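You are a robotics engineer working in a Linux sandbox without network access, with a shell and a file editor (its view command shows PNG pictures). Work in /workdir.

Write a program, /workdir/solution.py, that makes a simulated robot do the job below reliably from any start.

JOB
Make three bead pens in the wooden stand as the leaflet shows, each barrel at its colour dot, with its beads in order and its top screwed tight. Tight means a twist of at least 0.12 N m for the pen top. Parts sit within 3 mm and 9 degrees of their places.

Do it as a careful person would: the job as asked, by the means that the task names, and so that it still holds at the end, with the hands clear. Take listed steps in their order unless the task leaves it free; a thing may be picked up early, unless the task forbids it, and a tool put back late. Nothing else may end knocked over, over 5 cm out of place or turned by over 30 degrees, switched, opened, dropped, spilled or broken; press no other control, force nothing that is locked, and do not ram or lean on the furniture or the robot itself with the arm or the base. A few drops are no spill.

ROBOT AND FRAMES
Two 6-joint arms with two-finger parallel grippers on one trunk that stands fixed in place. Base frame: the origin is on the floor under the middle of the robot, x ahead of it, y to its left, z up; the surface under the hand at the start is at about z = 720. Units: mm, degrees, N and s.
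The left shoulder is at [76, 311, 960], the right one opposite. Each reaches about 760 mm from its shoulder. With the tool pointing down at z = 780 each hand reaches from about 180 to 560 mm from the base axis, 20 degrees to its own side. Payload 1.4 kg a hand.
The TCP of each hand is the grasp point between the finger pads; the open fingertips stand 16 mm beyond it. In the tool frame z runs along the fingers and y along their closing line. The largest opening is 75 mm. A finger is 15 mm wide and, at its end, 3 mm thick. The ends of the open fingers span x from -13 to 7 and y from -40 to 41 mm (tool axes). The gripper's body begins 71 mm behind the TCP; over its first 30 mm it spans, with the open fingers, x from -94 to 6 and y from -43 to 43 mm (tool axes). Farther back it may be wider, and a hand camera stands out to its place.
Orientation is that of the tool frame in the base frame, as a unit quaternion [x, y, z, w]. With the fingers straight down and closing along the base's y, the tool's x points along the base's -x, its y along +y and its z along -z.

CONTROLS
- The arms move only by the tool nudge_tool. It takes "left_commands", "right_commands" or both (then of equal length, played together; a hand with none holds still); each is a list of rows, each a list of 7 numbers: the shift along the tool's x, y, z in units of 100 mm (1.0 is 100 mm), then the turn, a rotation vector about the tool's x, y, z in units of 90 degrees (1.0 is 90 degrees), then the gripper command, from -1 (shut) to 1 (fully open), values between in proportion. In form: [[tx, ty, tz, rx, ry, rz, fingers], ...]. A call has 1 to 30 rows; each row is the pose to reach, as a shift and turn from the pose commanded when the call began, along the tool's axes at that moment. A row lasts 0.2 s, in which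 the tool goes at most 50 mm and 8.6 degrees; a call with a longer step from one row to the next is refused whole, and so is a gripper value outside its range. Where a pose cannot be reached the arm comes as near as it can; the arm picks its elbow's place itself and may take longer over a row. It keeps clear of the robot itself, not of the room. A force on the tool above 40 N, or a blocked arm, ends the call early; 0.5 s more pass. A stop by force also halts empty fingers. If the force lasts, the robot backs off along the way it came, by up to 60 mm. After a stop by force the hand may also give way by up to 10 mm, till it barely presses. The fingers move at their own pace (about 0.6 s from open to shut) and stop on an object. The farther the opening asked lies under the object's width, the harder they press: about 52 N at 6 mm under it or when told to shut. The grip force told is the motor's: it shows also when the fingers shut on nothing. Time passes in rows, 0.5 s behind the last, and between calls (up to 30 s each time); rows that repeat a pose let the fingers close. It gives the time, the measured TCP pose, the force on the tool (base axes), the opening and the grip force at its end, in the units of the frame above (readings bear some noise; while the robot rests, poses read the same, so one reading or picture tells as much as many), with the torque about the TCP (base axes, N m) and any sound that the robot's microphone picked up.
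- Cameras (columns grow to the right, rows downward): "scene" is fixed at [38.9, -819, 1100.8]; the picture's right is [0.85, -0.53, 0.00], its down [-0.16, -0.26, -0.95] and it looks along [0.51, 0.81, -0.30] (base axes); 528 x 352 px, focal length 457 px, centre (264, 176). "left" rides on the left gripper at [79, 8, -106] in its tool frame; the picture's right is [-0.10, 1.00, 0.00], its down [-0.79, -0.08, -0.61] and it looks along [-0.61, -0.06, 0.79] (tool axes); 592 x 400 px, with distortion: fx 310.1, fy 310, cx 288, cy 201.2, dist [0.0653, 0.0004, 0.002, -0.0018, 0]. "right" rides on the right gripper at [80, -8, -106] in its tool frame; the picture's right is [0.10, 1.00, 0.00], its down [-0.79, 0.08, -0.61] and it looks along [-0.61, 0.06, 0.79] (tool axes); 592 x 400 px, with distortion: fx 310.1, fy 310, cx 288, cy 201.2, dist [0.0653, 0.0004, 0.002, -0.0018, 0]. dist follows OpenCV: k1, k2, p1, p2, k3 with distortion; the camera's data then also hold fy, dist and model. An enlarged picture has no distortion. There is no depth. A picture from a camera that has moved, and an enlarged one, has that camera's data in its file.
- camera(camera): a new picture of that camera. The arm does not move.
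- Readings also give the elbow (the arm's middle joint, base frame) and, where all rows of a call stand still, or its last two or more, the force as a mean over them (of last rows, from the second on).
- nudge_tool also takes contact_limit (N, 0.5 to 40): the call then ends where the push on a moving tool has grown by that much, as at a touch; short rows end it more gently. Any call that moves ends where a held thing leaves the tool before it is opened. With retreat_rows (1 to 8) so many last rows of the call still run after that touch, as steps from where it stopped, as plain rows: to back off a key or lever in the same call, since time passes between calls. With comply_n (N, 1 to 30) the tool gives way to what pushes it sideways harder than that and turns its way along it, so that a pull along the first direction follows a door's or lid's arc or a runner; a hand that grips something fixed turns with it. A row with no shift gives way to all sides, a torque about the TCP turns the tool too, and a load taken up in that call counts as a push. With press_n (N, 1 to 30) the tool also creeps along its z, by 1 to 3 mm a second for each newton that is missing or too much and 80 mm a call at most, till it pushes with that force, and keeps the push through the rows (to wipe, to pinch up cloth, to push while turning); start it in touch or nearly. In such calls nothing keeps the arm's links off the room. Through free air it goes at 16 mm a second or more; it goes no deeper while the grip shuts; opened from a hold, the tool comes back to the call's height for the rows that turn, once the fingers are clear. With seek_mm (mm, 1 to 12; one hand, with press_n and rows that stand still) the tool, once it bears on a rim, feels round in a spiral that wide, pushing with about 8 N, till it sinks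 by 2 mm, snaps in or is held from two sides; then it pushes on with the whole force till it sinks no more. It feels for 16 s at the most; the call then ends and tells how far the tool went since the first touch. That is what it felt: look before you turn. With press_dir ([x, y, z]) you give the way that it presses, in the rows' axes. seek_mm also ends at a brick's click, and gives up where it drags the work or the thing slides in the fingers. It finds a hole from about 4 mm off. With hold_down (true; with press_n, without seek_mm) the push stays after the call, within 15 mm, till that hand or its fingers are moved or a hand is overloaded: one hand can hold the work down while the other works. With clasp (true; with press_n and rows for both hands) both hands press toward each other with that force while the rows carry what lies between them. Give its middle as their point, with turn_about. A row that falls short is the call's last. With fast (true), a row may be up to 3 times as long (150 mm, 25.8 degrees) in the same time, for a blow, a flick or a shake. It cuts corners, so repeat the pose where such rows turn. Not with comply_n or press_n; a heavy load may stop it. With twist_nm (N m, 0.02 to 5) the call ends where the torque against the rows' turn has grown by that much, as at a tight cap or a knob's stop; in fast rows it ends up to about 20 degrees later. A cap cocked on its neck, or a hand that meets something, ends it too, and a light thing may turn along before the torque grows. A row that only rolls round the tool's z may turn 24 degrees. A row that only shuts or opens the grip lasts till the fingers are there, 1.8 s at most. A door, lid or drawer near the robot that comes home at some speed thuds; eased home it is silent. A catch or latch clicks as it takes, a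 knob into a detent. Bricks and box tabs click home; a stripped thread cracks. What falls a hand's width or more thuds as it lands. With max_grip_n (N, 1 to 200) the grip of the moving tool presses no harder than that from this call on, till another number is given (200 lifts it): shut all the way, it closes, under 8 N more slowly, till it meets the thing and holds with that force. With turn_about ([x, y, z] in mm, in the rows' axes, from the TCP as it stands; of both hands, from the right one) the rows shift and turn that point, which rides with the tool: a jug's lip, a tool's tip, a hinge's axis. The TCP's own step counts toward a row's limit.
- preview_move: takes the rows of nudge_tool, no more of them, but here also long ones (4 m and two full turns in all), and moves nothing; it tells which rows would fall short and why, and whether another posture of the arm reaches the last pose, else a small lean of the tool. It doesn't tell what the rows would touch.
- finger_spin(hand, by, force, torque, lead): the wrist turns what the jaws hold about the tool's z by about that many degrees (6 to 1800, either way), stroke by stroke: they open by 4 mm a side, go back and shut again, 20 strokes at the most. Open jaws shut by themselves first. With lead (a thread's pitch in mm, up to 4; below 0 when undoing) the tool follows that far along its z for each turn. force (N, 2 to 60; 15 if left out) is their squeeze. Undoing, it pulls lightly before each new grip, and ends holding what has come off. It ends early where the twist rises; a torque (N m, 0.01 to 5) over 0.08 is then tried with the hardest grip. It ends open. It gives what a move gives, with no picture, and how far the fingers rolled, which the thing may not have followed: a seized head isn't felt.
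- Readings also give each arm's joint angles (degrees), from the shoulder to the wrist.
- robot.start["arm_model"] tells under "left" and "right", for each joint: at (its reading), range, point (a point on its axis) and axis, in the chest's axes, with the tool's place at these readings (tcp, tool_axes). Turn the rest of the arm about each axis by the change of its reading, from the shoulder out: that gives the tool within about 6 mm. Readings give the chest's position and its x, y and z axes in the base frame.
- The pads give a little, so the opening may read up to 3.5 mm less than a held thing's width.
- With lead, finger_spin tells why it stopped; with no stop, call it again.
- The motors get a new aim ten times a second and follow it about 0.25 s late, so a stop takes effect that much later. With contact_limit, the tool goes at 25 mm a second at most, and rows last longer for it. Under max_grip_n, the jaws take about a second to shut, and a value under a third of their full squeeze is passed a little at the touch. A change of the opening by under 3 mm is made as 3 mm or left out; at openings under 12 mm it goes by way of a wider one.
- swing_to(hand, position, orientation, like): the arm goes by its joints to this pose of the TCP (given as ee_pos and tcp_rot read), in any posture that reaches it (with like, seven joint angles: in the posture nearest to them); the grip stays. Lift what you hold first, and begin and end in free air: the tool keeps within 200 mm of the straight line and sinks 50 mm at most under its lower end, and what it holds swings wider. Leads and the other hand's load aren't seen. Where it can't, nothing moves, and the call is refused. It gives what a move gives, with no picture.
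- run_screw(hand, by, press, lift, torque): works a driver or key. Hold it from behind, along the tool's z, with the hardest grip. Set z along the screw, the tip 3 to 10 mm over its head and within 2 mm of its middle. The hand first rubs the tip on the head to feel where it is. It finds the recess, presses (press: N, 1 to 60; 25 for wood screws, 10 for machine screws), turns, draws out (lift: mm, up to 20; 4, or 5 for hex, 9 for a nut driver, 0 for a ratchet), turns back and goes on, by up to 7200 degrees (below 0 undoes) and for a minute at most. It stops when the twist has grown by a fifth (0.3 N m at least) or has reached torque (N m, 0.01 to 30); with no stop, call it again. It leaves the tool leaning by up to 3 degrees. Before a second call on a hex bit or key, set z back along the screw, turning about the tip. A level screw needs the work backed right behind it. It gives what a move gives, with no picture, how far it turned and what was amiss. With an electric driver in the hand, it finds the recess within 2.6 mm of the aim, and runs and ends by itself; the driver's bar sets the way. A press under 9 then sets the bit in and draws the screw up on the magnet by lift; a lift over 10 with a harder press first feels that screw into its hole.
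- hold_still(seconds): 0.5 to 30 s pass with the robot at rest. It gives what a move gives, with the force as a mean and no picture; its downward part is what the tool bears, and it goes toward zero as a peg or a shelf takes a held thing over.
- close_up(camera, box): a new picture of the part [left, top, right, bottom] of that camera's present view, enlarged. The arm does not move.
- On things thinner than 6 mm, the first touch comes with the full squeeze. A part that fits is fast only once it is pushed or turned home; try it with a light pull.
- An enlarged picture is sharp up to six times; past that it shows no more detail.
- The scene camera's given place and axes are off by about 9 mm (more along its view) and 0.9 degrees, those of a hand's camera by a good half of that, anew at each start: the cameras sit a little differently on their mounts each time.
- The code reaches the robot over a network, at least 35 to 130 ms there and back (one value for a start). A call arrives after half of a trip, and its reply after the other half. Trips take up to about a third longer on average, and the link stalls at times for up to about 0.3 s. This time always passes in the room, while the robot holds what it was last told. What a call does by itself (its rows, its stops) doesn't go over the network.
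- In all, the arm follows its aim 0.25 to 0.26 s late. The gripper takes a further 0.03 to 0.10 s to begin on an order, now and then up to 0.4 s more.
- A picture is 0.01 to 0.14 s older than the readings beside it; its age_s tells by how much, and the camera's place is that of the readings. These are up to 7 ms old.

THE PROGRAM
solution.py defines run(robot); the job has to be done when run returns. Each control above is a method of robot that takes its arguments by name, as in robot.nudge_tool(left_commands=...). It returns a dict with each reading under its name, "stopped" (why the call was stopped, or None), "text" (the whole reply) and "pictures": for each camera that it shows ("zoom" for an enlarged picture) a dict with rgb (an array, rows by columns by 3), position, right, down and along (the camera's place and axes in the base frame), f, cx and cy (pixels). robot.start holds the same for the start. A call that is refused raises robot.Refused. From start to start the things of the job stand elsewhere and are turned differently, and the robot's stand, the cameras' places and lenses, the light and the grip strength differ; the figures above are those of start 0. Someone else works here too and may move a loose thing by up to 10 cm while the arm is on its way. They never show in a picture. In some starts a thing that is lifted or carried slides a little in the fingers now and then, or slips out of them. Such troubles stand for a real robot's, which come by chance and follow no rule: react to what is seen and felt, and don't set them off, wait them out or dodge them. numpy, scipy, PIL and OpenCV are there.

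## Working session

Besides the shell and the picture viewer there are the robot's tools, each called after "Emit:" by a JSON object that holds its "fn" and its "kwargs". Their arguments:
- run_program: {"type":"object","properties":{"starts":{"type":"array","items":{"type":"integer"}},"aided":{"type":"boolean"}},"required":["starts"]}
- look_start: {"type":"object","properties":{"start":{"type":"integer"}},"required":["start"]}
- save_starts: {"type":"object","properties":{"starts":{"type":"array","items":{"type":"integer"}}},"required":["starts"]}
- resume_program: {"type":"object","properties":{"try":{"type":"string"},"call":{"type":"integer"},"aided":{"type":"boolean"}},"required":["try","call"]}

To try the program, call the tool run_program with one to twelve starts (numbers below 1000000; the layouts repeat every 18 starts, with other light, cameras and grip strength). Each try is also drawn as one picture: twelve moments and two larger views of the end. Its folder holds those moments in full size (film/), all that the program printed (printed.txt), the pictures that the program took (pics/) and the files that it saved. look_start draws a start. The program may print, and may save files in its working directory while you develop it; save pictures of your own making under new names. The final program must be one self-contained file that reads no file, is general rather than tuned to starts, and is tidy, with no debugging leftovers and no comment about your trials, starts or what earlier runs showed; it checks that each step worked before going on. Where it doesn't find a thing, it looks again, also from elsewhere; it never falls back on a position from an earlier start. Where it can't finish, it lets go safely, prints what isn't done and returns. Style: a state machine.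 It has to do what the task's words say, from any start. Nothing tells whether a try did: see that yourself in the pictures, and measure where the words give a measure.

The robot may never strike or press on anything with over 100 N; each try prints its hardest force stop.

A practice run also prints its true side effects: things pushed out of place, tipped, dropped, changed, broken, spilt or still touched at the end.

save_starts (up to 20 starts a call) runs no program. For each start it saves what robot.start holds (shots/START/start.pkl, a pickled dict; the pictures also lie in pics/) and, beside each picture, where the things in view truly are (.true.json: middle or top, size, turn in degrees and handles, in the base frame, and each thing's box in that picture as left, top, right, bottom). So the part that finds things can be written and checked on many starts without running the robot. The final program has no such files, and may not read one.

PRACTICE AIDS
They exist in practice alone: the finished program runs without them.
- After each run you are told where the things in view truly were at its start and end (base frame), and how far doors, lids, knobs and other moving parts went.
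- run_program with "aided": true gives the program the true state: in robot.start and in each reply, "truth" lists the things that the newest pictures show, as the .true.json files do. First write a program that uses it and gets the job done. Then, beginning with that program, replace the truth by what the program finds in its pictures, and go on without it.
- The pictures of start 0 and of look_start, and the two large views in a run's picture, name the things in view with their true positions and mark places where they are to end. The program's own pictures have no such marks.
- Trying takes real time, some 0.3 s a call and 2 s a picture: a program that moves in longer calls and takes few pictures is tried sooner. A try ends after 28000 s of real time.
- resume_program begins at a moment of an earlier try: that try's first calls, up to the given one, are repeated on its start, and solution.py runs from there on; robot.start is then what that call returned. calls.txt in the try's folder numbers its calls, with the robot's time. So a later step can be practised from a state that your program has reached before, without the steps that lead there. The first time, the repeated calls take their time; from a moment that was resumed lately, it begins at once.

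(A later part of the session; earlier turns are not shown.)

```bash
cd /workdir; cat src/60_survey.py src/40_calibrate.py
```

```text
# ---------------------------------------------------------------- looking round

# Where the cameras look: a point of the board's left half, the hand's swing and tilt, and the distance.
STATIONS = ((-155, 330, 0, 0, 280), (10, 320, -15, 15, 260), (0, 90, 15, 20, 270), (-150, 100, 25, 0, 280),
            (-15, 0, -15, 35, 240))
FAR_STATIONS = ((110, 40, -40, 15, 260), (140, 230, 0, 20, 280), (80, 450, 0, 15, 280), (-110, 520, 10, 0, 280),
                (-170, 230, -30, 0, 230), (-90, 20, -40, 0, 230))


class Scout:
    """Moves the cameras about, and keeps the room and the calibration up with what they show."""

    def __init__(self, robot):
        self.arms = [Arm(robot, side) for side in ("left", "right")]
        self.room = Room(self.arms)
        self.calibration = Calibration(self.arms)
        self.tips = []
        self.views, self.visited = [], []

    # ---- moving

    def travel(self, arm, p, yaw, tilt, **care):
        for _ in range(2):
            if not arm.in_step:
                arm.resync()
            if arm.follow(self.room.way_to(arm, p, yaw, tilt, **care)):
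                return
        raise Trouble("the %s arm did not get through" % arm.side)

    def park(self, arm):
        home = np.array([255.0, 410.0 * arm.sign, 960.0])
        if np.linalg.norm(arm.pose()[0] - home) > 25:
            self.travel(arm, home, 20.0 * arm.sign, 5.0)

    def face(self, arm, target, yaw, tilt, distance, **wishes):
        """Brings an arm's camera to bear on a target; tells whether it could."""
        for pose in itertools.islice(self.room.viewpoints(arm, target, yaw, tilt, distance, **wishes), 3):
            try:
                self.travel(arm, *pose)
                return True
            except Trouble:
                continue
        return False

    def azimuth(self, arm, point):
        return heading(point - arm.chain.base)

    # ---- the first survey

    def measure_fingers(self, arm):
        """Notes where the open fingertips show, until they have been seen well twice."""
        if sum(seen.view.arm is arm for seen in self.tips) < 4:
            view = arm.look(2.4, at=arm.locate(HEEL))
            pair = [fingertip(view, side, arm.width) for side in (-1, 1)]
            if all(pair):
                self.tips += pair

    def find_stand(self):
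        """Sets the board's rough place from the first sockets that a wide picture shows."""
        views, found = [], []
        for x, y, tilt in ((290, 200, 8), (350, 150, 20), (240, 150, 0), (380, 300, 20)):
            for arm in self.arms:
                arm.opening = FULL_OPENING
                at = np.array([x, y * arm.sign, 960.0])
                self.travel(arm, at, -20.0 * arm.sign, tilt)
                views.append(arm.look())
                arm.white = mat_colour([view for view in views if view.arm is arm])
                self.measure_fingers(arm)
                found += sockets(views[-1])
            if len(found) >= 2:
                break
        else:
            raise Trouble("the stand is not to be seen")
        offsets = {colour + " socket": (1 - k) * SOCKET_PITCH for k, colour in enumerate(LEAFLET)}
        self.room.origin = np.median([seen.anchor * [1, 1, 0] - [0, offsets[seen.kind], 0] for seen in found], 0)
        return views

    def sweep(self, arm, stations):
        """Pictures of an arm's half of the board, in postures like those of its work."""
        views = []
        self.park(self.room.other(arm))
        for x, y, swing, tilt, distance in stations:
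            target = self.room.on_board([x, y * arm.sign, STAND_TOP_Z + 5])
            if self.face(arm, target, self.azimuth(arm, target) + swing * arm.sign, tilt, distance):
                views += [arm.look()] + [arm.look(2.4, centre=np.array([column, 0])) for column in (172, 412)]
                self.measure_fingers(arm)
        return views

    def survey(self):
        views = self.find_stand()
        for arm in self.arms:
            views += self.sweep(arm, STATIONS)
            arm.white = mat_colour([view for view in views if view.arm is arm and view.f < 400])
        self.calibrate(views)
        self.list_barrels(views)
        self.views, self.visited = views, [part.centre for part in self.room.parts]
        for kind in KINDS:
            self.follow_leads(kind)

    def calibrate(self, views):
        """Calibrates on the things that are one of a kind, then on all sockets and upright beads."""
        seen = [one for view in views for one in sockets(view) + upright_beads(view)]
        single = [one for one in seen if sum(one.kind in layers for layers in LEAFLET.values()) < 2]
        for chosen, apart, leeway in ((single, np.inf, 2.0), (seen, 7.0, 0.3)):
            self.calibration = Calibration(self.arms)
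            for one in self.tips:
                self.calibration.add(one, noise=0.12)
            groups = self.group(chosen, apart)
            marks = [self.mark(group, leeway) for group in groups]
            self.room.pens = []
            for colour in LEAFLET:
                own = [mark for mark, group in zip(marks, groups) if group[0].kind == colour + " socket"]
                if not own:
                    raise Trouble("the %s dot is not to be seen" % colour)
                self.room.pens.append(Pen(colour, own[0]))
            row = sorted((pen.socket for pen in self.room.pens), key=lambda mark: mark.at[1])
            self.calibration.spans = [(a, b, SOCKET_PITCH) for a, b in zip(row, row[1:])]
            self.calibration.solve(12)
            self.room.align()
            for view in views:
                view.place()
        self.room.parts = []
        for mark, group in zip(marks, groups):
            kind = group[0].kind
            if len(group) > 1 and self.missing(kind) > 0:
                self.room.parts.append(Part(kind, mark, KINDS[kind][0].mouth, UP))

    def resting(self, seen):
        """Where the anchor of something seen is, given that it rests on the mat or on the table."""
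        at = seen.view.on_level(seen.pixel, seen.anchor[2])
        if seen.kind in KINDS and self.room.off_mat(at) > 3:
            return seen.view.on_level(seen.pixel, seen.anchor[2] - MAT_Z + TABLE_Z)
        return at

    def group(self, seen, apart):
        """Sorts sightings into groups that show the same thing, the best seen first."""
        groups = []
        for one in sorted(seen, key=lambda one: -one.score):
            for group in groups:
                if group[0].kind == one.kind and np.linalg.norm(self.resting(group[0]) - self.resting(one)) < apart:
                    group.append(one)
                    break
            else:
                groups.append([one])
        return sorted(groups, key=lambda group: -sum(one.score for one in group))

    def mark(self, group, leeway):
        """A new mark for a group of sightings, which go into the calibration."""
        at = np.median([self.resting(one) for one in group], 0)
        at[2] = self.resting(group[0])[2]
        mark = Mark(at, 4.0 if group[0].kind in KINDS and abs(self.room.off_mat(at) - 3) < 4 else leeway)
        for one in group:
            self.calibration.add(one, mark, 0.3 + 0.3 / one.view.scale(at))
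        return mark

    def list_barrels(self, views):
        neck = self.room.on_board(RACK + (BARREL_LENGTH - COLLAR) * UP)
        seen = [one for view in views if view.shows(neck, -60) for one in barrels_near(view, neck)]
        self.room.barrels = []
        for colour in LEAFLET:
            for group in self.group([one for one in seen if one.kind == colour + " barrel"], 7.0)[:1]:
                self.room.barrels.append(Part(colour, self.mark(group, 1.5), axis=UP))
        self.calibration.solve(2)

    # ---- finding beads and tops

    def listed(self, kind):
        return [part for part in self.room.parts if part.kind == kind]

    def missing(self, kind):
        """How many parts of a kind the pens still need beyond those that are listed."""
        return sum(LEAFLET[pen.colour][pen.layers:].count(kind) for pen in self.room.pens) - len(self.listed(kind))

    def nearer_arm(self, point):
        return self.arms[int(point[1] < 0)]

    def follow_leads(self, kind):
        """Studies the likeliest new places that the latest views show, until no part of a kind is missing."""
        if self.missing(kind) <= 0:
            return
        seen, rest = [], KINDS[kind][0].height / 2
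        for view in self.views:
            view.place()
            places = view.on_level(view.project(likely_places(view, kind)), MAT_Z + rest)
            seen += filter(None, (part_near(view, kind, at, 6) for at in places[self.room.gaps(places) > 0]))
        places = [np.median([self.resting(one) for one in group], 0) for group in self.group(seen, 7.0)]
        fresh = (at for at in places if all(np.linalg.norm(at - old) > 10 for old in self.visited))
        for at in itertools.islice(fresh, self.missing(kind) + 3):
            if self.missing(kind) > 0:
                self.study(kind, at)

    def study(self, kind, at):
        """Looks closely at a place and lists the part that lies there, with the way it lies."""
        arm, shape, sightings, looks = self.nearer_arm(at), KINDS[kind][0], [], 0
        self.visited.append(at)
        self.park(self.room.other(arm))
        for swing in (0, 55, -55, 100, -100):
            if looks - len(sightings) == 2 or len(sightings) == 3:
                break
            if not self.face(arm, at, self.azimuth(arm, at) + swing, 5, 200, sway=(30, 45, 60)):
                continue
            view, looks = arm.look(4, at=at), looks + 1
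            for bead in upright_beads(view):
                if bead.score > 0.5 and np.linalg.norm(self.resting(bead) - at) < 14:
                    dbg('study upright', kind, bead.kind, bead.score)
                    return self.enter([bead], KINDS[bead.kind][0].mouth, UP)
            seen = part_near(view, kind, view.on_level(view.project(at), MAT_Z + shape.height / 2), 9)
            dbg('study', kind, at, seen and seen.score)
            if seen:
                sightings.append(seen)
                at = self.resting(seen)
        if sightings:
            axis, score = resting_axis(sightings, shape)
            if score > (0.5 if shape is CAP and len(sightings) > 1 else 0.58):
                self.enter(sightings, 0.0, axis)

    def enter(self, sightings, rise, axis):
        """Lists a part in place of any other that was thought to be there."""
        part = Part(sightings[0].kind, self.mark(sightings, 0.7), rise, axis, heading(axis))
        self.calibration.solve(2)
        self.room.parts = [old for old in self.room.parts if np.linalg.norm(old.centre - part.centre) > 9] + [part]

    def surroundings(self, at):
        """Wide pictures of the table round a point."""
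        arm, views = self.nearer_arm(at), []
        self.park(self.room.other(arm))
        for swing in (-25, 25):
            if self.face(arm, at, self.azimuth(arm, at) + swing, 0, 300):
                views.append(arm.look())
        return views

    def search(self, kind, views):
        self.views, self.visited = views, [part.centre for part in self.room.parts]
        self.follow_leads(kind)

    def look_near(self, kind, last_seen):
        """Looks for a missing part at and round the place where it was last seen."""
        at = last_seen * [1, 1, 0] + (self.room.floor(last_seen) + 7) * UP
        if self.room.gaps(at) > 0:
            self.study(kind, at)
        if self.missing(kind) > 0:
            self.search(kind, self.surroundings(at))

    def look_everywhere(self, kind):
        """Looks ever farther afield until a part of this kind is listed."""
        for stations, arm in itertools.product((STATIONS, FAR_STATIONS), self.arms):
            self.search(kind, self.sweep(arm, stations))
            if self.listed(kind):
                return
        raise Trouble("no %s part is to be found" % kind)

    def confirm(self, part, view):
        """Checks in a close view that a part still lies as listed, and refines its place."""
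        beads = [bead for bead in upright_beads(view) if bead.kind == part.kind] if part.rise else []
        seen = min(beads, key=lambda bead: np.linalg.norm(bead.anchor - part.mark.at), default=None)
        if seen is None or np.linalg.norm(self.resting(seen) - part.mark.at) > 10:
            seen = part_near(view, part.kind, part.centre, 6)
            dbg('confirm by outline', part.kind, seen and seen.score)
            if seen is None:
                raise Trouble("the %s part is not where it was" % part.kind)
            seen.pixel = view.project(seen.anchor + part.rise * UP)
        at = view.on_level(seen.pixel, part.mark.at[2])
        dbg('confirm', part.kind, seen.score, at - part.mark.at)
        if np.linalg.norm(at - part.mark.at) > 4:
            part.mark = Mark(at, part.mark.leeway)
        self.calibration.add(seen, part.mark, 0.2)
        self.calibration.solve(2)
        view.place()
        part.facing = fit_outline(Patch(view, part.centre), part.centre, part.shape, 2.0, part.axis)[2]

# ---------------------------------------------------------------- calibration

@dataclass(eq=False)
class Mark:
    """A point that stands still in the room, at a height known to within leeway."""
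    at: np.ndarray
    leeway: float
    z: float = field(init=False)

    def __post_init__(self):
        self.at, self.z = np.array(self.at), self.at[2]


class Calibration:
    """Fits the errors of both arms and the places of marks to all that the cameras saw."""

    def __init__(self, arms):
        self.arms = arms
        self.sightings = []
        self.spans = []

    def add(self, seen, mark=None, noise=0.4):
        """Notes a sighting of a mark or, without one, of a point of the camera's own hand."""
        view = seen.view
        slope = (seen.pixel - view.centre) / view.f
        self.sightings.append((view.arm, view.q, slope, mark, seen.anchor, noise))

    def solve(self, rounds=4):
        marks = list(dict.fromkeys(s[3] for s in self.sightings if s[3] is not None))
        count = len(Arm.USUAL_ERRORS)
        first = count * len(self.arms)
        prior = np.r_[np.tile(Arm.USUAL_ERRORS, len(self.arms)), np.ravel([(*m.at[:2], m.z) for m in marks])]
        spread = np.r_[np.tile(Arm.ERROR_SPREAD, len(self.arms)), np.ravel([(100, 100, m.leeway) for m in marks])]
        x = np.r_[np.ravel([arm.errors for arm in self.arms]), np.ravel([m.at for m in marks])]
        for _ in range(rounds):
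            firmness = 1 / (spread ** 2 + (prior - x) ** 2 / 6)
            normal, pull = np.diag(firmness), (prior - x) * firmness
            self.misses = []
            for k, arm in enumerate(self.arms):
                own = [s for s in self.sightings if s[0] is arm]
                if own:
                    columns = np.array([first + 3 * marks.index(s[3]) if s[3] else -1 for s in own])
                    miss, jac = self.linearise(arm, own, x, slice(k * count, (k + 1) * count), columns)
                    weight = np.repeat(1 / (1 + (miss ** 2).sum(1) / 4), 2)
                    normal += jac.T @ (jac * weight[:, None])
                    pull -= jac.T @ (miss.ravel() * weight)
                    self.misses.append(miss)
            for a, b, length in self.spans:
                i, j = (first + 3 * marks.index(mark) for mark in (a, b))
                between, row = x[j:j + 3] - x[i:i + 3], np.zeros(len(x))
                row[i:i + 3], row[j:j + 3] = -unit(between), unit(between)
                normal += np.outer(row, row) / 0.1 ** 2
                pull += row * (length - np.linalg.norm(between)) / 0.1 ** 2
            x = x + np.linalg.solve(normal, pull)
        for k, arm in enumerate(self.arms):
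            arm.errors = x[k * count:(k + 1) * count]
        for mark, at in zip(marks, x[first:].reshape(-1, 3)):
            mark.at = at

    @staticmethod
    def linearise(arm, sightings, x, errors, columns):
        """The misses of one arm's sightings, in units of their noise, and how they change with x."""
        _, q, slopes, _, anchors, noise = (np.array(column) for column in zip(*sightings))
        fixed = columns >= 0
        spots = x[columns[:, None] + np.arange(3)]

        def misses(values, shift=0.0):
            p, rot = arm.true_pose(q, values)
            at, axes = arm.camera_pose(q, values)
            points = np.where(fixed[:, None], spots + shift, p + np.einsum("nij,nj->ni", rot, anchors))
            local = np.einsum("ni,nij->nj", points - at, axes)
            return (local[:, :2] - slopes * local[:, 2:]) / (noise * np.sqrt(1 + (slopes ** 2).sum(1)))[:, None]

        miss = misses(x[errors])
        jac = np.zeros(miss.shape + x.shape)
        for k, step in enumerate(np.eye(len(x[errors])) * 1e-3):
            jac[:, :, errors.start + k] = (misses(x[errors] + step) - miss) * 1e3
        for k, step in enumerate(np.eye(3)):
            jac[fixed, :, columns[fixed] + k] = (misses(x[errors], step) - miss)[fixed]
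        return miss, jac.reshape(-1, len(x))
```

```bash
cd /workdir; cat src/20_view.py src/30_find.py
```

```text
# ---------------------------------------------------------------- pictures

class View:
    """A picture of a hand camera, placed in the room by that arm's present calibration."""

    def __init__(self, arm, q, picture):
        self.arm, self.q = arm, q
        self.rgb = np.asarray(picture["rgb"])
        self.f = picture["f"]
        self.centre = np.array([picture["cx"], picture["cy"]]) - 0.5
        self.size = np.array(self.rgb.shape[1::-1])
        self.place()

    def place(self):
        self.at, self.axes = self.arm.camera_pose(self.q)

    def project(self, points):
        local = (points - self.at) @ self.axes
        return self.centre + self.f * local[..., :2] / np.maximum(local[..., 2:], 1.0)

    def ray(self, pixels):
        flat = (np.asarray(pixels, float) - self.centre) / self.f
        return unit(np.concatenate([flat, np.ones_like(flat[..., :1])], -1) @ self.axes.T)

    def on_level(self, pixels, z):
        ray = self.ray(pixels)
        return self.at + ray * ((z - self.at[2]) / np.minimum(ray[..., 2:], -1e-3))

    def planes(self, pixel):
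        """The upright and the sloping plane through a pixel's ray, each as its normal and a point."""
        ray = self.ray(pixel)
        right = unit(np.cross(ray, UP))
        return [(right, self.at), (np.cross(right, ray), self.at)]

    def scale(self, point):
        """Pixels per mm at a point."""
        return self.f / np.maximum((point - self.at) @ self.axes[:, 2], 1.0)

    def shows(self, points, margin=0.0):
        """Whether points lie in the picture, with a margin in mm."""
        pixels, border = self.project(points), margin * self.scale(points)[..., None]
        return np.all((pixels >= border) & (pixels <= self.size - 1 - border), axis=-1)

    def warp(self, corner, across, down, shape):
        """The picture on a flat grid of the room, in units of the mat's colour."""
        lens = np.array([[self.f, 0, self.centre[0]], [0, self.f, self.centre[1]], [0, 0, 1]])
        grid = lens @ self.axes.T @ np.c_[across, down, corner - self.at]
        middle = corner + across * shape[0] / 2 + down * shape[1] / 2
        shrink = self.scale(middle) * np.linalg.norm(across)
        rgb = self.rgb.astype(np.float32)
        if shrink > 1.3:
            rgb = cv2.GaussianBlur(rgb, (0, 0), 0.4 * shrink)
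        flat = cv2.warpPerspective(rgb, grid, tuple(int(n) for n in shape),
                                   flags=cv2.INTER_LINEAR | cv2.WARP_INVERSE_MAP, borderMode=cv2.BORDER_REPLICATE)
        return flat / np.float32(self.arm.white)


class Plan:
    """A view laid onto a level plane of the room."""

    def __init__(self, view, z, detail, bounds=BENCH):
        self.view, self.detail = view, detail
        corners = view.on_level(np.array([[0, 0], [1, 0], [0, 1], [1, 1]]) * (view.size - 1), z)[:, :2]
        low, high = np.clip(corners.min(0), *bounds), np.clip(corners.max(0), *bounds)
        self.corner = np.r_[low, z]
        shape = np.maximum((high - low) * detail, 8)
        self.image = view.warp(self.corner, np.array([1, 0, 0]) / detail, np.array([0, 1, 0]) / detail, shape)

    def points(self, columns, rows):
        return self.corner + np.stack([columns, rows, np.zeros_like(rows)], -1) / self.detail

    def peaks(self, score, least, apart, margin):
        """The places of the score's peaks, the highest first."""
        size = 2 * int(apart * self.detail) + 1
        rows, columns = np.nonzero((score > least) & (score >= cv2.dilate(score, np.ones((size, size)))))
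        order = np.argsort(-score[rows, columns])
        points = self.points(columns[order], rows[order])
        return points[self.view.shows(points, margin)]


class Patch:
    """The part of a view round a point, seen square on, upright and at a fixed scale.

    Places in it are given in mm to the right of and above that point.
    """

    def __init__(self, view, point, half=(20.0, 20.0), detail=4.0):
        self.view, self.point, self.detail = view, point, detail
        self.distance = np.linalg.norm(point - view.at)
        self.along = (point - view.at) / self.distance
        self.right = unit(np.cross(self.along, UP))
        self.up = np.cross(self.right, self.along)
        self.middle = np.rint(np.array(half) * detail)
        self.image = view.warp(self.room(self.middle * [-1, 1] / detail), self.right / detail,
                               -self.up / detail, 2 * self.middle + 1)

    def room(self, places):
        return self.point + places[..., :1] * self.right + places[..., 1:] * self.up

    def flat(self, points):
        out = points - self.view.at
        return np.stack([out @ self.right, out @ self.up], -1) * (self.distance / (out @ self.along))[..., None]

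    def pixel(self, places):
        return self.view.project(self.room(places))

    def sample(self, places, image=None):
        image = self.image if image is None else image
        grid = np.float32(self.middle + places * [1, -1] * self.detail).reshape(1, -1, 2)
        values = cv2.remap(image, grid, None, cv2.INTER_LINEAR, borderMode=cv2.BORDER_REPLICATE)
        return values.reshape(places.shape[:-1] + image.shape[2:])

    def blurred(self, mm):
        return cv2.GaussianBlur(self.image, (0, 0), mm * self.detail)

    def shifted(self, image, places, reach):
        """For each place the square of the image round it."""
        span = int(reach * self.detail)
        padded = np.pad(image, [(span, span)] * 2 + [(0, 0)] * (image.ndim - 2), mode="edge")
        at = np.clip(np.rint(self.middle + places * [1, -1] * self.detail), 0, 2 * self.middle).astype(int)
        return np.array([padded[row:row + 2 * span + 1, column:column + 2 * span + 1] for column, row in at])

    def summit(self, score):
        """The shift at which a square of scores is highest, and that score."""
        at, best = summit(score)
        return (at - len(score) // 2) * [1, -1] / self.detail, best

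    @cached_property
    def slopes(self):
        """The structure tensor of the colours (right-right, right-up, up-up)."""
        down, across = np.gradient(self.blurred(1 / self.detail) * self.detail, axis=(0, 1))
        return np.stack([(across * across).mean(-1), -(across * down).mean(-1), (down * down).mean(-1)], -1)

    def hide(self, outline, margin=0.8):
        """Leaves the edges in and next to an outline out of all matching."""
        mask = np.zeros(self.image.shape[:2], np.uint8)
        corners = np.int32(np.rint(self.middle + outline * [1, -1] * self.detail))
        cv2.fillPoly(mask, [corners], 1)
        cv2.polylines(mask, [corners], True, 1, int(2 * margin * self.detail))
        self.slopes[mask > 0] = 0

    def edges(self, places, normals, reach, faint=0.04):
        """For each place and each shift, how clear an edge with that place's normal shows there."""
        xx, xy, yy = np.moveaxis(self.shifted(self.slopes, places, reach), -1, 0)
        nx, ny = np.float32(normals).T[:, :, None, None]
        square = nx * nx * xx + 2 * nx * ny * xy + ny * ny * yy
        strength = np.sqrt(xx + yy)
        return np.clip(3 * square / (xx + yy + 1e-9) - 2, 0, 1) * strength / (strength + faint)

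    def match(self, places, normals, reach):
        """The shift at which an outline lies best on the edges, and the share of it that does."""
        return self.summit(self.edges(places, normals, reach).mean(0))


def summit(score):
    """Column and row of the highest score, between the pixels, and that score."""
    row, column = np.unravel_index(score.argmax(), score.shape)
    near = np.pad(score, 1, mode="reflect")[row:row + 3, column:column + 3]
    fine = [(a - c) / min(2 * (a - 2 * b + c), -1e-9) for a, b, c in (near[1], near[:, 1])]
    return np.array([column, row]) + fine, score[row, column]


def moved(planes, shift):
    return [(normal, at + shift) for normal, at in planes]


def meeting(planes, guess, leeway=(8.0, 8.0, 8.0)):
    """The point that lies best on the planes, and near the guess where they leave it free."""
    normals = np.array([normal for normal, _ in planes])
    misses = np.array([normal @ (at - guess) for normal, at in planes])
    return guess + np.linalg.solve(normals.T @ normals + np.diag((0.3 / np.array(leeway)) ** 2), normals.T @ misses)


def rim(places, count=56):
    """Evenly spaced points on the convex outline of places, and their outward normals."""
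    hull = cv2.convexHull(np.float32(places))[:, 0].astype(float)
    hull = np.vstack([hull, hull[:1]])
    run = np.r_[0, np.cumsum(np.linalg.norm(np.diff(hull, axis=0), axis=1))]

    def walk(lead):
        stops = (np.arange(count) + lead) % count * run[-1] / count
        return np.c_[np.interp(stops, run, hull[:, 0]), np.interp(stops, run, hull[:, 1])]

    return walk(0), unit(walk(0.4) - walk(-0.4)) @ np.array([[0, -1], [1, 0]])

# ---------------------------------------------------------------- finding things in a view

@dataclass
class Seen:
    """A thing in a view: anchor is the point of it that shows at pixel."""
    kind: str
    view: View
    pixel: np.ndarray
    anchor: np.ndarray
    score: float
    axis: np.ndarray = None


def mat_colour(views):
    pixels = np.vstack([view.rgb[::4, ::4].reshape(-1, 3) for view in views]).astype(float)
    plain = (pixels.min(1) > 0.72 * pixels.max(1)) & (pixels.max(1) > 70)
    return np.median(pixels[plain], 0)


def colour_gap(colours, reference):
    """How unlike two colours are, with little weight on their brightness."""
    gap = np.log(colours + 0.15) - np.log(np.asarray(reference) + 0.15)
    shade = gap.mean(-1, keepdims=True)
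    return np.linalg.norm(gap - 0.72 * shade, axis=-1)


def likeness(colours, reference, haze=0.15):
    """1 where the hue and depth of a colour are the reference's, 0 for greys and other hues."""
    tint, wanted = (np.log(c + haze) - np.log(c + haze).mean(-1, keepdims=True)
                    for c in (colours, np.float32(reference)))
    share = tint @ wanted / (wanted @ wanted)
    stray = np.linalg.norm(tint - share[..., None] * wanted, axis=-1) / np.linalg.norm(wanted)
    return np.clip(share - 0.8 * stray, 0, 0.7) / 0.7


def dark_spots(view, z, radius, least):
    """Places on a level where a dark disc of this radius has a brighter ring all round it."""
    plan = Plan(view, z, 4 / radius)
    light = np.log(cv2.GaussianBlur(plan.image.max(-1), (0, 0), 1.5) + 0.06)
    ring = np.zeros((15, 15), np.uint8)
    cv2.circle(ring, (7, 7), 7, 1)
    return plan.peaks(cv2.erode(light, ring) - light, least, 2 * radius, 1.8 * radius)


def lumps(view):
    """Places on the mat where something small and compact shows."""
    plan = Plan(view, MAT_Z + 7, 1.5)
    down, across = np.gradient(cv2.GaussianBlur(plan.image, (0, 0), 0.8), axis=(0, 1))
    xx, xy, yy = (cv2.GaussianBlur((a * b).mean(-1), (0, 0), 7) for a, b in
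                  ((across, across), (across, down), (down, down)))
    return plan.peaks(np.sqrt(np.abs((xx + yy) / 2 - np.hypot((xx - yy) / 2, xy))), 0.008, 8, 6)


def hole_in(patch, mouth, radius, reach):
    """Where a dark upright hole near mouth shows in the patch, and how much darker than its rim it is."""
    def ring(size):
        return patch.flat(mouth + circle(size * radius, count=20))

    light = patch.blurred(radius / 8).max(-1)
    inner, outer = (patch.shifted(np.sqrt(light), ring(size), reach).mean(0) for size in (0.75, 1.3))
    shift, _ = patch.summit(outer - inner)
    dark, bright = (patch.sample(ring(size) + shift, light) + 0.06 for size in (0.5, 1.7))
    return patch.flat(mouth) + shift, np.log(np.quantile(bright, 0.1) / np.median(dark))


def fit_outline(patch, centre, shape, reach, axis=UP):
    """The shift, the score and the facing at which a part's outline fits best."""
    facings = np.arange(0, 60, 10) if shape is FACETED and abs(axis[2]) > 0.9 else [heading(axis)]
    return max((patch.match(*rim(patch.flat(centre + shape.hull(facing) @ frame(axis).T)), reach) + (facing,)
                for facing in facings), key=lambda fit: fit[1])


def body_colour(patch, place, radius):
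    return np.median(patch.sample(place + np.vstack([circle(k * radius)[:, :2] for k in (0.4, 0.6, 0.8)])), 0)


def upright_bead(view, mouth):
    """The bead whose hole shows near mouth, or None."""
    patch = Patch(view, mouth, (20, 22))
    place, depth = hole_in(patch, mouth, BORE, 1.5)
    if depth < 0.5:
        return None
    pixel, best = patch.pixel(place), None
    colour = body_colour(patch, place + patch.flat(mouth - 5 * UP), 6.5)
    for kind, (shape, reference) in KINDS.items():
        gap = colour_gap(colour, reference)
        if gap < 0.45 and shape is not CAP:
            anchor = view.on_level(pixel, MAT_Z + shape.height / 2 + shape.mouth)
            score = fit_outline(patch, anchor - shape.mouth * UP, shape, 0.75)[1] - 0.35 * gap
            if best is None or score > best.score:
                best = Seen(kind, view, pixel, anchor, score, UP)
    return best if best and best.score > 0.3 and view.shows(best.anchor - 4 * UP, 6) else None


def upright_beads(view):
    beads = (upright_bead(view, mouth) for mouth in dark_spots(view, MAT_Z + 12, BORE, 0.25)[:25])
    return [bead for bead in beads if bead]


def part_near(view, kind, centre, reach):
    """A part of this kind that lies any way up, by its outline and its colour; or None."""
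    shape, reference = KINDS[kind]
    patch = Patch(view, centre, (14 + reach, 15 + reach))
    if shape in (ROUND, FACETED):
        shift, score = patch.match(*rim(circle(7.8)[:, :2]), reach)
    else:
        shift, score, _ = fit_outline(patch, centre, shape, reach)
    if score < 0.25 or colour_gap(body_colour(patch, shift, 0.4 * shape.width), reference) > 0.4:
        return None
    if shape is CAP:
        light = patch.sample(shift + np.vstack([circle(r)[:, :2] for r in (1.5, 3, 4.5)])).mean(-1)
        if light.std() < 0.12 * light.mean():
            return None
        fits = [fit_outline(patch, centre, CAP, reach, lying)[:2] for lying in level(np.arange(0, 180, 15))]
        shift, score = max(fits + [(shift, score)], key=lambda fit: fit[1])
    if score < 0.33 or not view.shows(patch.room(shift), 8):
        return None
    return Seen(kind, view, patch.pixel(shift), view.on_level(patch.pixel(shift), centre[2]), score)


def likely_places(view, kind):
    """Where a view shows a blob of a kind's colour or, for the grey kinds, any lump."""
    reference = KINDS[kind][1]
    if np.ptp(reference) < 0.2:
        return lumps(view)
    plan = Plan(view, MAT_Z + 7, 1.0)
    like = likeness(plan.image, reference)
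    return plan.peaks(cv2.GaussianBlur(like, (0, 0), 3) - cv2.GaussianBlur(like, (0, 0), 12), 0.25, 8, 6)


def resting_axis(sightings, shape):
    """The axis of a part in close views, toward its upper or closed end, and how well its outline then fits."""
    slopes = {ROUND: (35, 46, 57, 68, 79, 90), FACETED: (51, 90)}.get(shape, (90,))
    axes = [UP, -UP] + [turn(UP, yaw) @ turn((0, 1, 0), slope) @ UP for slope in slopes for yaw in range(0, 360, 10)]
    outlines, holes = np.zeros((2, len(axes)))
    for seen in sightings:
        patch = Patch(seen.view, seen.anchor, detail=6.0)
        light = patch.blurred(0.25).max(-1) + 0.06
        for k, axis in enumerate(axes):
            shift, score, _ = fit_outline(patch, seen.anchor, shape, 1.5, axis)
            outlines[k] += score / len(sightings)
            for end in (-1,) if shape is CAP else (-1, 1):
                rings = (seen.anchor + circle(size * BORE, end * shape.mouth) @ frame(axis).T for size in (0.5, 1.6))
                inner, outer = (patch.sample(patch.flat(ring) + shift, light) for ring in rings)
                hole = np.clip(np.log(np.quantile(outer, 0.2) / np.median(inner)), 0, 0.8) - 0.2
                holes[k] += hole * np.clip(-3 * end * axis @ patch.along - 0.5, 0, 1) / len(sightings)
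    best = np.argmax(outlines + holes / (1 if shape is ROUND else 3))
    dbg('  axis', np.round(axes[best], 2).tolist(), outlines[best], holes[best], outlines[:2])
    return axes[best] if shape is CAP or axes[best][2] > -0.5 else UP, outlines[best]


def likest(colour, kinds, most):
    """The kind that has this colour, or None."""
    gap, kind = min((colour_gap(colour, KINDS[kind][1]), kind) for kind in kinds)
    return kind if gap < most else None


def sockets(view):
    """The holes of the stand, each named after the colour of its dot."""
    found = []
    for mouth in dark_spots(view, STAND_TOP_Z - 1, SOCKET_RADIUS, 0.6)[:8]:
        patch = Patch(view, mouth, (30, 45))
        place, depth = hole_in(patch, mouth, SOCKET_RADIUS, 2.5)
        wood = patch.sample(place + patch.flat(mouth + circle(13.0)))
        if depth < 0.7 or np.quantile(colour_gap(wood, (1.0, 0.72, 0.42)), 0.8) > 0.3:
            continue
        pixel = patch.pixel(place)
        anchor = view.on_level(pixel, STAND_TOP_Z - 1)
        dot = anchor + DOT_FROM_SOCKET + np.linspace(-14, 14, 15)[:, None] * UP
        colours = patch.sample(patch.flat(dot))
        colour = np.median(colours[np.argsort(colours[:, 2] / colours.sum(1))[-5:]], 0)
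        kind = likest(colour * 0.9 / colour.max(), LEAFLET, 0.5)
        if kind and view.shows(dot[7], 5):
            found.append(Seen(kind + " socket", view, pixel, anchor, depth))
    return found


def barrel_near(view, kind, end, reach, axis=-UP, leans=(0,)):
    """The end of a barrel's coloured part, which runs from there along axis; or None."""
    patch = Patch(view, end, (36 + reach, 36 + reach) if len(leans) > 1 else (12 + reach, 34 + reach))
    like, best = likeness(patch.blurred(0.2), KINDS[kind][1], 0.05), (0.25, None, None)
    for lean in leans:
        way = turn(patch.along, lean) @ axis
        side = unit(np.cross(patch.along, way))
        arc = np.radians(np.linspace(-55, 55, 10))[:, None]
        outward = np.vstack([np.repeat([side, -side], 12, 0), np.sin(arc) * side + np.cos(arc) * np.cross(side, way)
                             * -np.sign(np.cross(side, way) @ patch.along)])
        lengths = np.r_[np.tile(np.linspace(2, 32, 12), 2), np.zeros(10)]
        places = patch.flat(end + BARREL_RADIUS * outward + lengths[:, None] * way)
        normals = unit(patch.flat(end + np.vstack([outward[:24], np.tile(-way, (10, 1))])))
        inner, outer = (patch.shifted(like, places + k * normals, reach) for k in (-0.9, 0.9))
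        shift, step = patch.summit((inner - outer).mean(0))
        body = patch.sample(patch.flat(end + np.arange(8, 32, 3)[:, None] * way) + shift, like)
        if step > best[0] and np.median(body) > 0.5:
            best = step, patch.pixel(shift), way
    step, pixel, way = best
    if way is None or not view.shows(end, 8):
        return None
    return Seen(kind + " barrel", view, pixel, view.on_level(pixel, end[2]), step, way)


def barrels_near(view, neck):
    """The upright barrels that have their necks level with this one and within 150 mm of it."""
    plan = Plan(view, neck[2], 1.0, neck[:2] + [[-150], [150]])
    levels = [view.warp(plan.corner - down * UP, *np.eye(3)[:2], plan.image.shape[1::-1])
              for down in (-12, 6, 14, 22, 30, 38)]
    found = []
    for kind in LEAFLET:
        like = [likeness(image, KINDS[kind][1]) for image in levels]
        score = cv2.GaussianBlur(np.min(like[1:], 0) - like[0], (0, 0), 1.5)
        barrels = [barrel_near(view, kind, point, 8) for point in plan.peaks(score, 0.3, 20, 8)[:3]]
        found += sorted(filter(None, barrels), key=lambda seen: seen.score)[-1:]
    return found


def fingertip(view, side, width):
    """One fingertip against a light ground; its anchor is in the tool's frame."""
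    detail = 6
    tip = FINGERTIP * [1, side, 1] + [0, side * width / 2, 0]
    p, rot = view.arm.true_pose(view.q)
    corner, outward, back = p + rot @ (tip + [0, -20 * side, 26]), side * rot[:, 1] / detail, -rot[:, 2] / detail
    light = view.warp(corner, outward, back, (40 * detail, 52 * detail)).max(-1)
    ground = cv2.dilate(cv2.GaussianBlur(light, (0, 0), 2), np.ones((15, 15)))
    dark = np.clip((0.85 - light / np.maximum(ground, 0.5)) / 0.55, 0, 1)
    _, labels = cv2.connectedComponents(np.uint8(dark > 0.5))
    dark *= cv2.dilate(np.uint8(np.isin(labels, labels[-1]) & (labels > 0)), np.ones((7, 7)))
    y, z = np.meshgrid(np.arange(-30, 31) / detail, np.arange(-24, 31) / detail)
    wedge = np.clip(0.5 + 2.5 * np.minimum.reduce([z, 1.4 + 0.28 * z - y, 1.4 + 0.12 * z + y]), 0, 1)
    misfit = cv2.matchTemplate(dark, np.float32(wedge), cv2.TM_SQDIFF) / wedge.sum()
    (column, row), score = summit(-misfit)
    if score < -0.25:
        return None
    return Seen("tip", view, view.project(corner + (column + 30) * outward + (row + 24) * back), tip, 1 + score)


def rod_near(view, tip, length, reach, end=True):
    """The tip of an upright rod of which so much is bare, or None. Without its end in view only sideways."""
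    patch = Patch(view, tip, (6 + reach, length + 8), detail=7.0)
    drop, best = -patch.flat(tip - length * UP)[1], (0, None)
    for lean in np.arange(-0.06, 0.061, 0.02) if length > 12 else [0.0]:
        def sides(heights):
            places = np.array([(lean * h + side * ROD_RADIUS, h) for h in heights for side in (-1, 1)])
            return patch.edges(places, np.tile([1, 0], (len(places), 1)), reach, 0.08).reshape(len(heights), 2, -1)

        score = sides(np.linspace(-drop, -1.5, 12)).mean(0).prod(0) ** 0.5
        side = int(np.sqrt(len(score)))
        if end:
            dome = level(np.arange(30, 151, 20))[:, :2]
            cap = patch.edges(dome * [1.3, 1.5] - [0, 1.4], dome, reach, 0.08).mean(0).ravel()
            score = 0.7 * score + 0.3 * cap - 0.25 * sides(np.linspace(0.6, 2.4, 4)).mean((0, 1))
        else:
            score = score - np.repeat(np.abs(np.arange(side) - side // 2), side)
        shift, score = patch.summit(score.reshape(side, side))
        best = max(best, (score, shift), key=lambda fit: fit[0])
    return Seen("rod", view, patch.pixel(best[1]), tip, best[0]) if best[0] > 0.3 else None


def fingers_near(patch, p, rot, width, reach):
    """The shift and score at which the other hand's fingers fit best, and the nearer one's outline there."""
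    skin = finger_points(width)
    skin = skin[skin[:, 2] > -15]
    near = np.sign((patch.view.at - p) @ rot[:, 1])
    rims = [rim(patch.flat(p + skin[skin[:, 1] * side > 0] @ rot.T), 120) for side in (near, -near)]
    places, normals = [], []
    for side, (outline, outward), (other, _) in zip((near, -near), rims, rims[::-1]):
        free = np.array([cv2.pointPolygonTest(np.float32(other), tuple(place), True) < -1 for place in outline])
        free &= np.linalg.norm(outline - patch.flat(p + rot @ [0, side * width / 2, 16]), axis=1) < 17
        places, normals = places + list(outline[free]), normals + list(outward[free])
    places, normals = np.array(places), np.array(normals)
    light = np.log(patch.blurred(0.2).max(-1) + 0.1)
    inner, outer, deep = (patch.shifted(light, places + k * normals, reach) for k in (-0.45, 0.45, -2))
    shift, score = patch.summit((np.tanh(outer - inner) * np.clip(-2 * deep - 0.4, 0, 1)).mean(0))
    return shift, score, rims[0][0] + shift


def outline_near(patch, centre, shape, axis, weight):
    """The shift and score of a part's outline, where a shift counts against it by a 2 x 2 weight."""
    reach, fits = 10, []
    right, up = np.meshgrid(*(sense * np.linspace(-reach, reach, 2 * int(reach * patch.detail) + 1) for sense in (1, -1)))
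    unlikely = 0.015 * (weight[0, 0] * right ** 2 + 2 * weight[0, 1] * right * up + weight[1, 1] * up ** 2)
    for facing in np.arange(0, 60, 10) if shape is FACETED else [0]:
        outline = rim(patch.flat(centre + shape.hull(facing) @ frame(axis).T))
        fits.append(patch.summit(patch.edges(*outline, reach).mean(0) - unlikely))
    return max(fits, key=lambda fit: fit[1])
```

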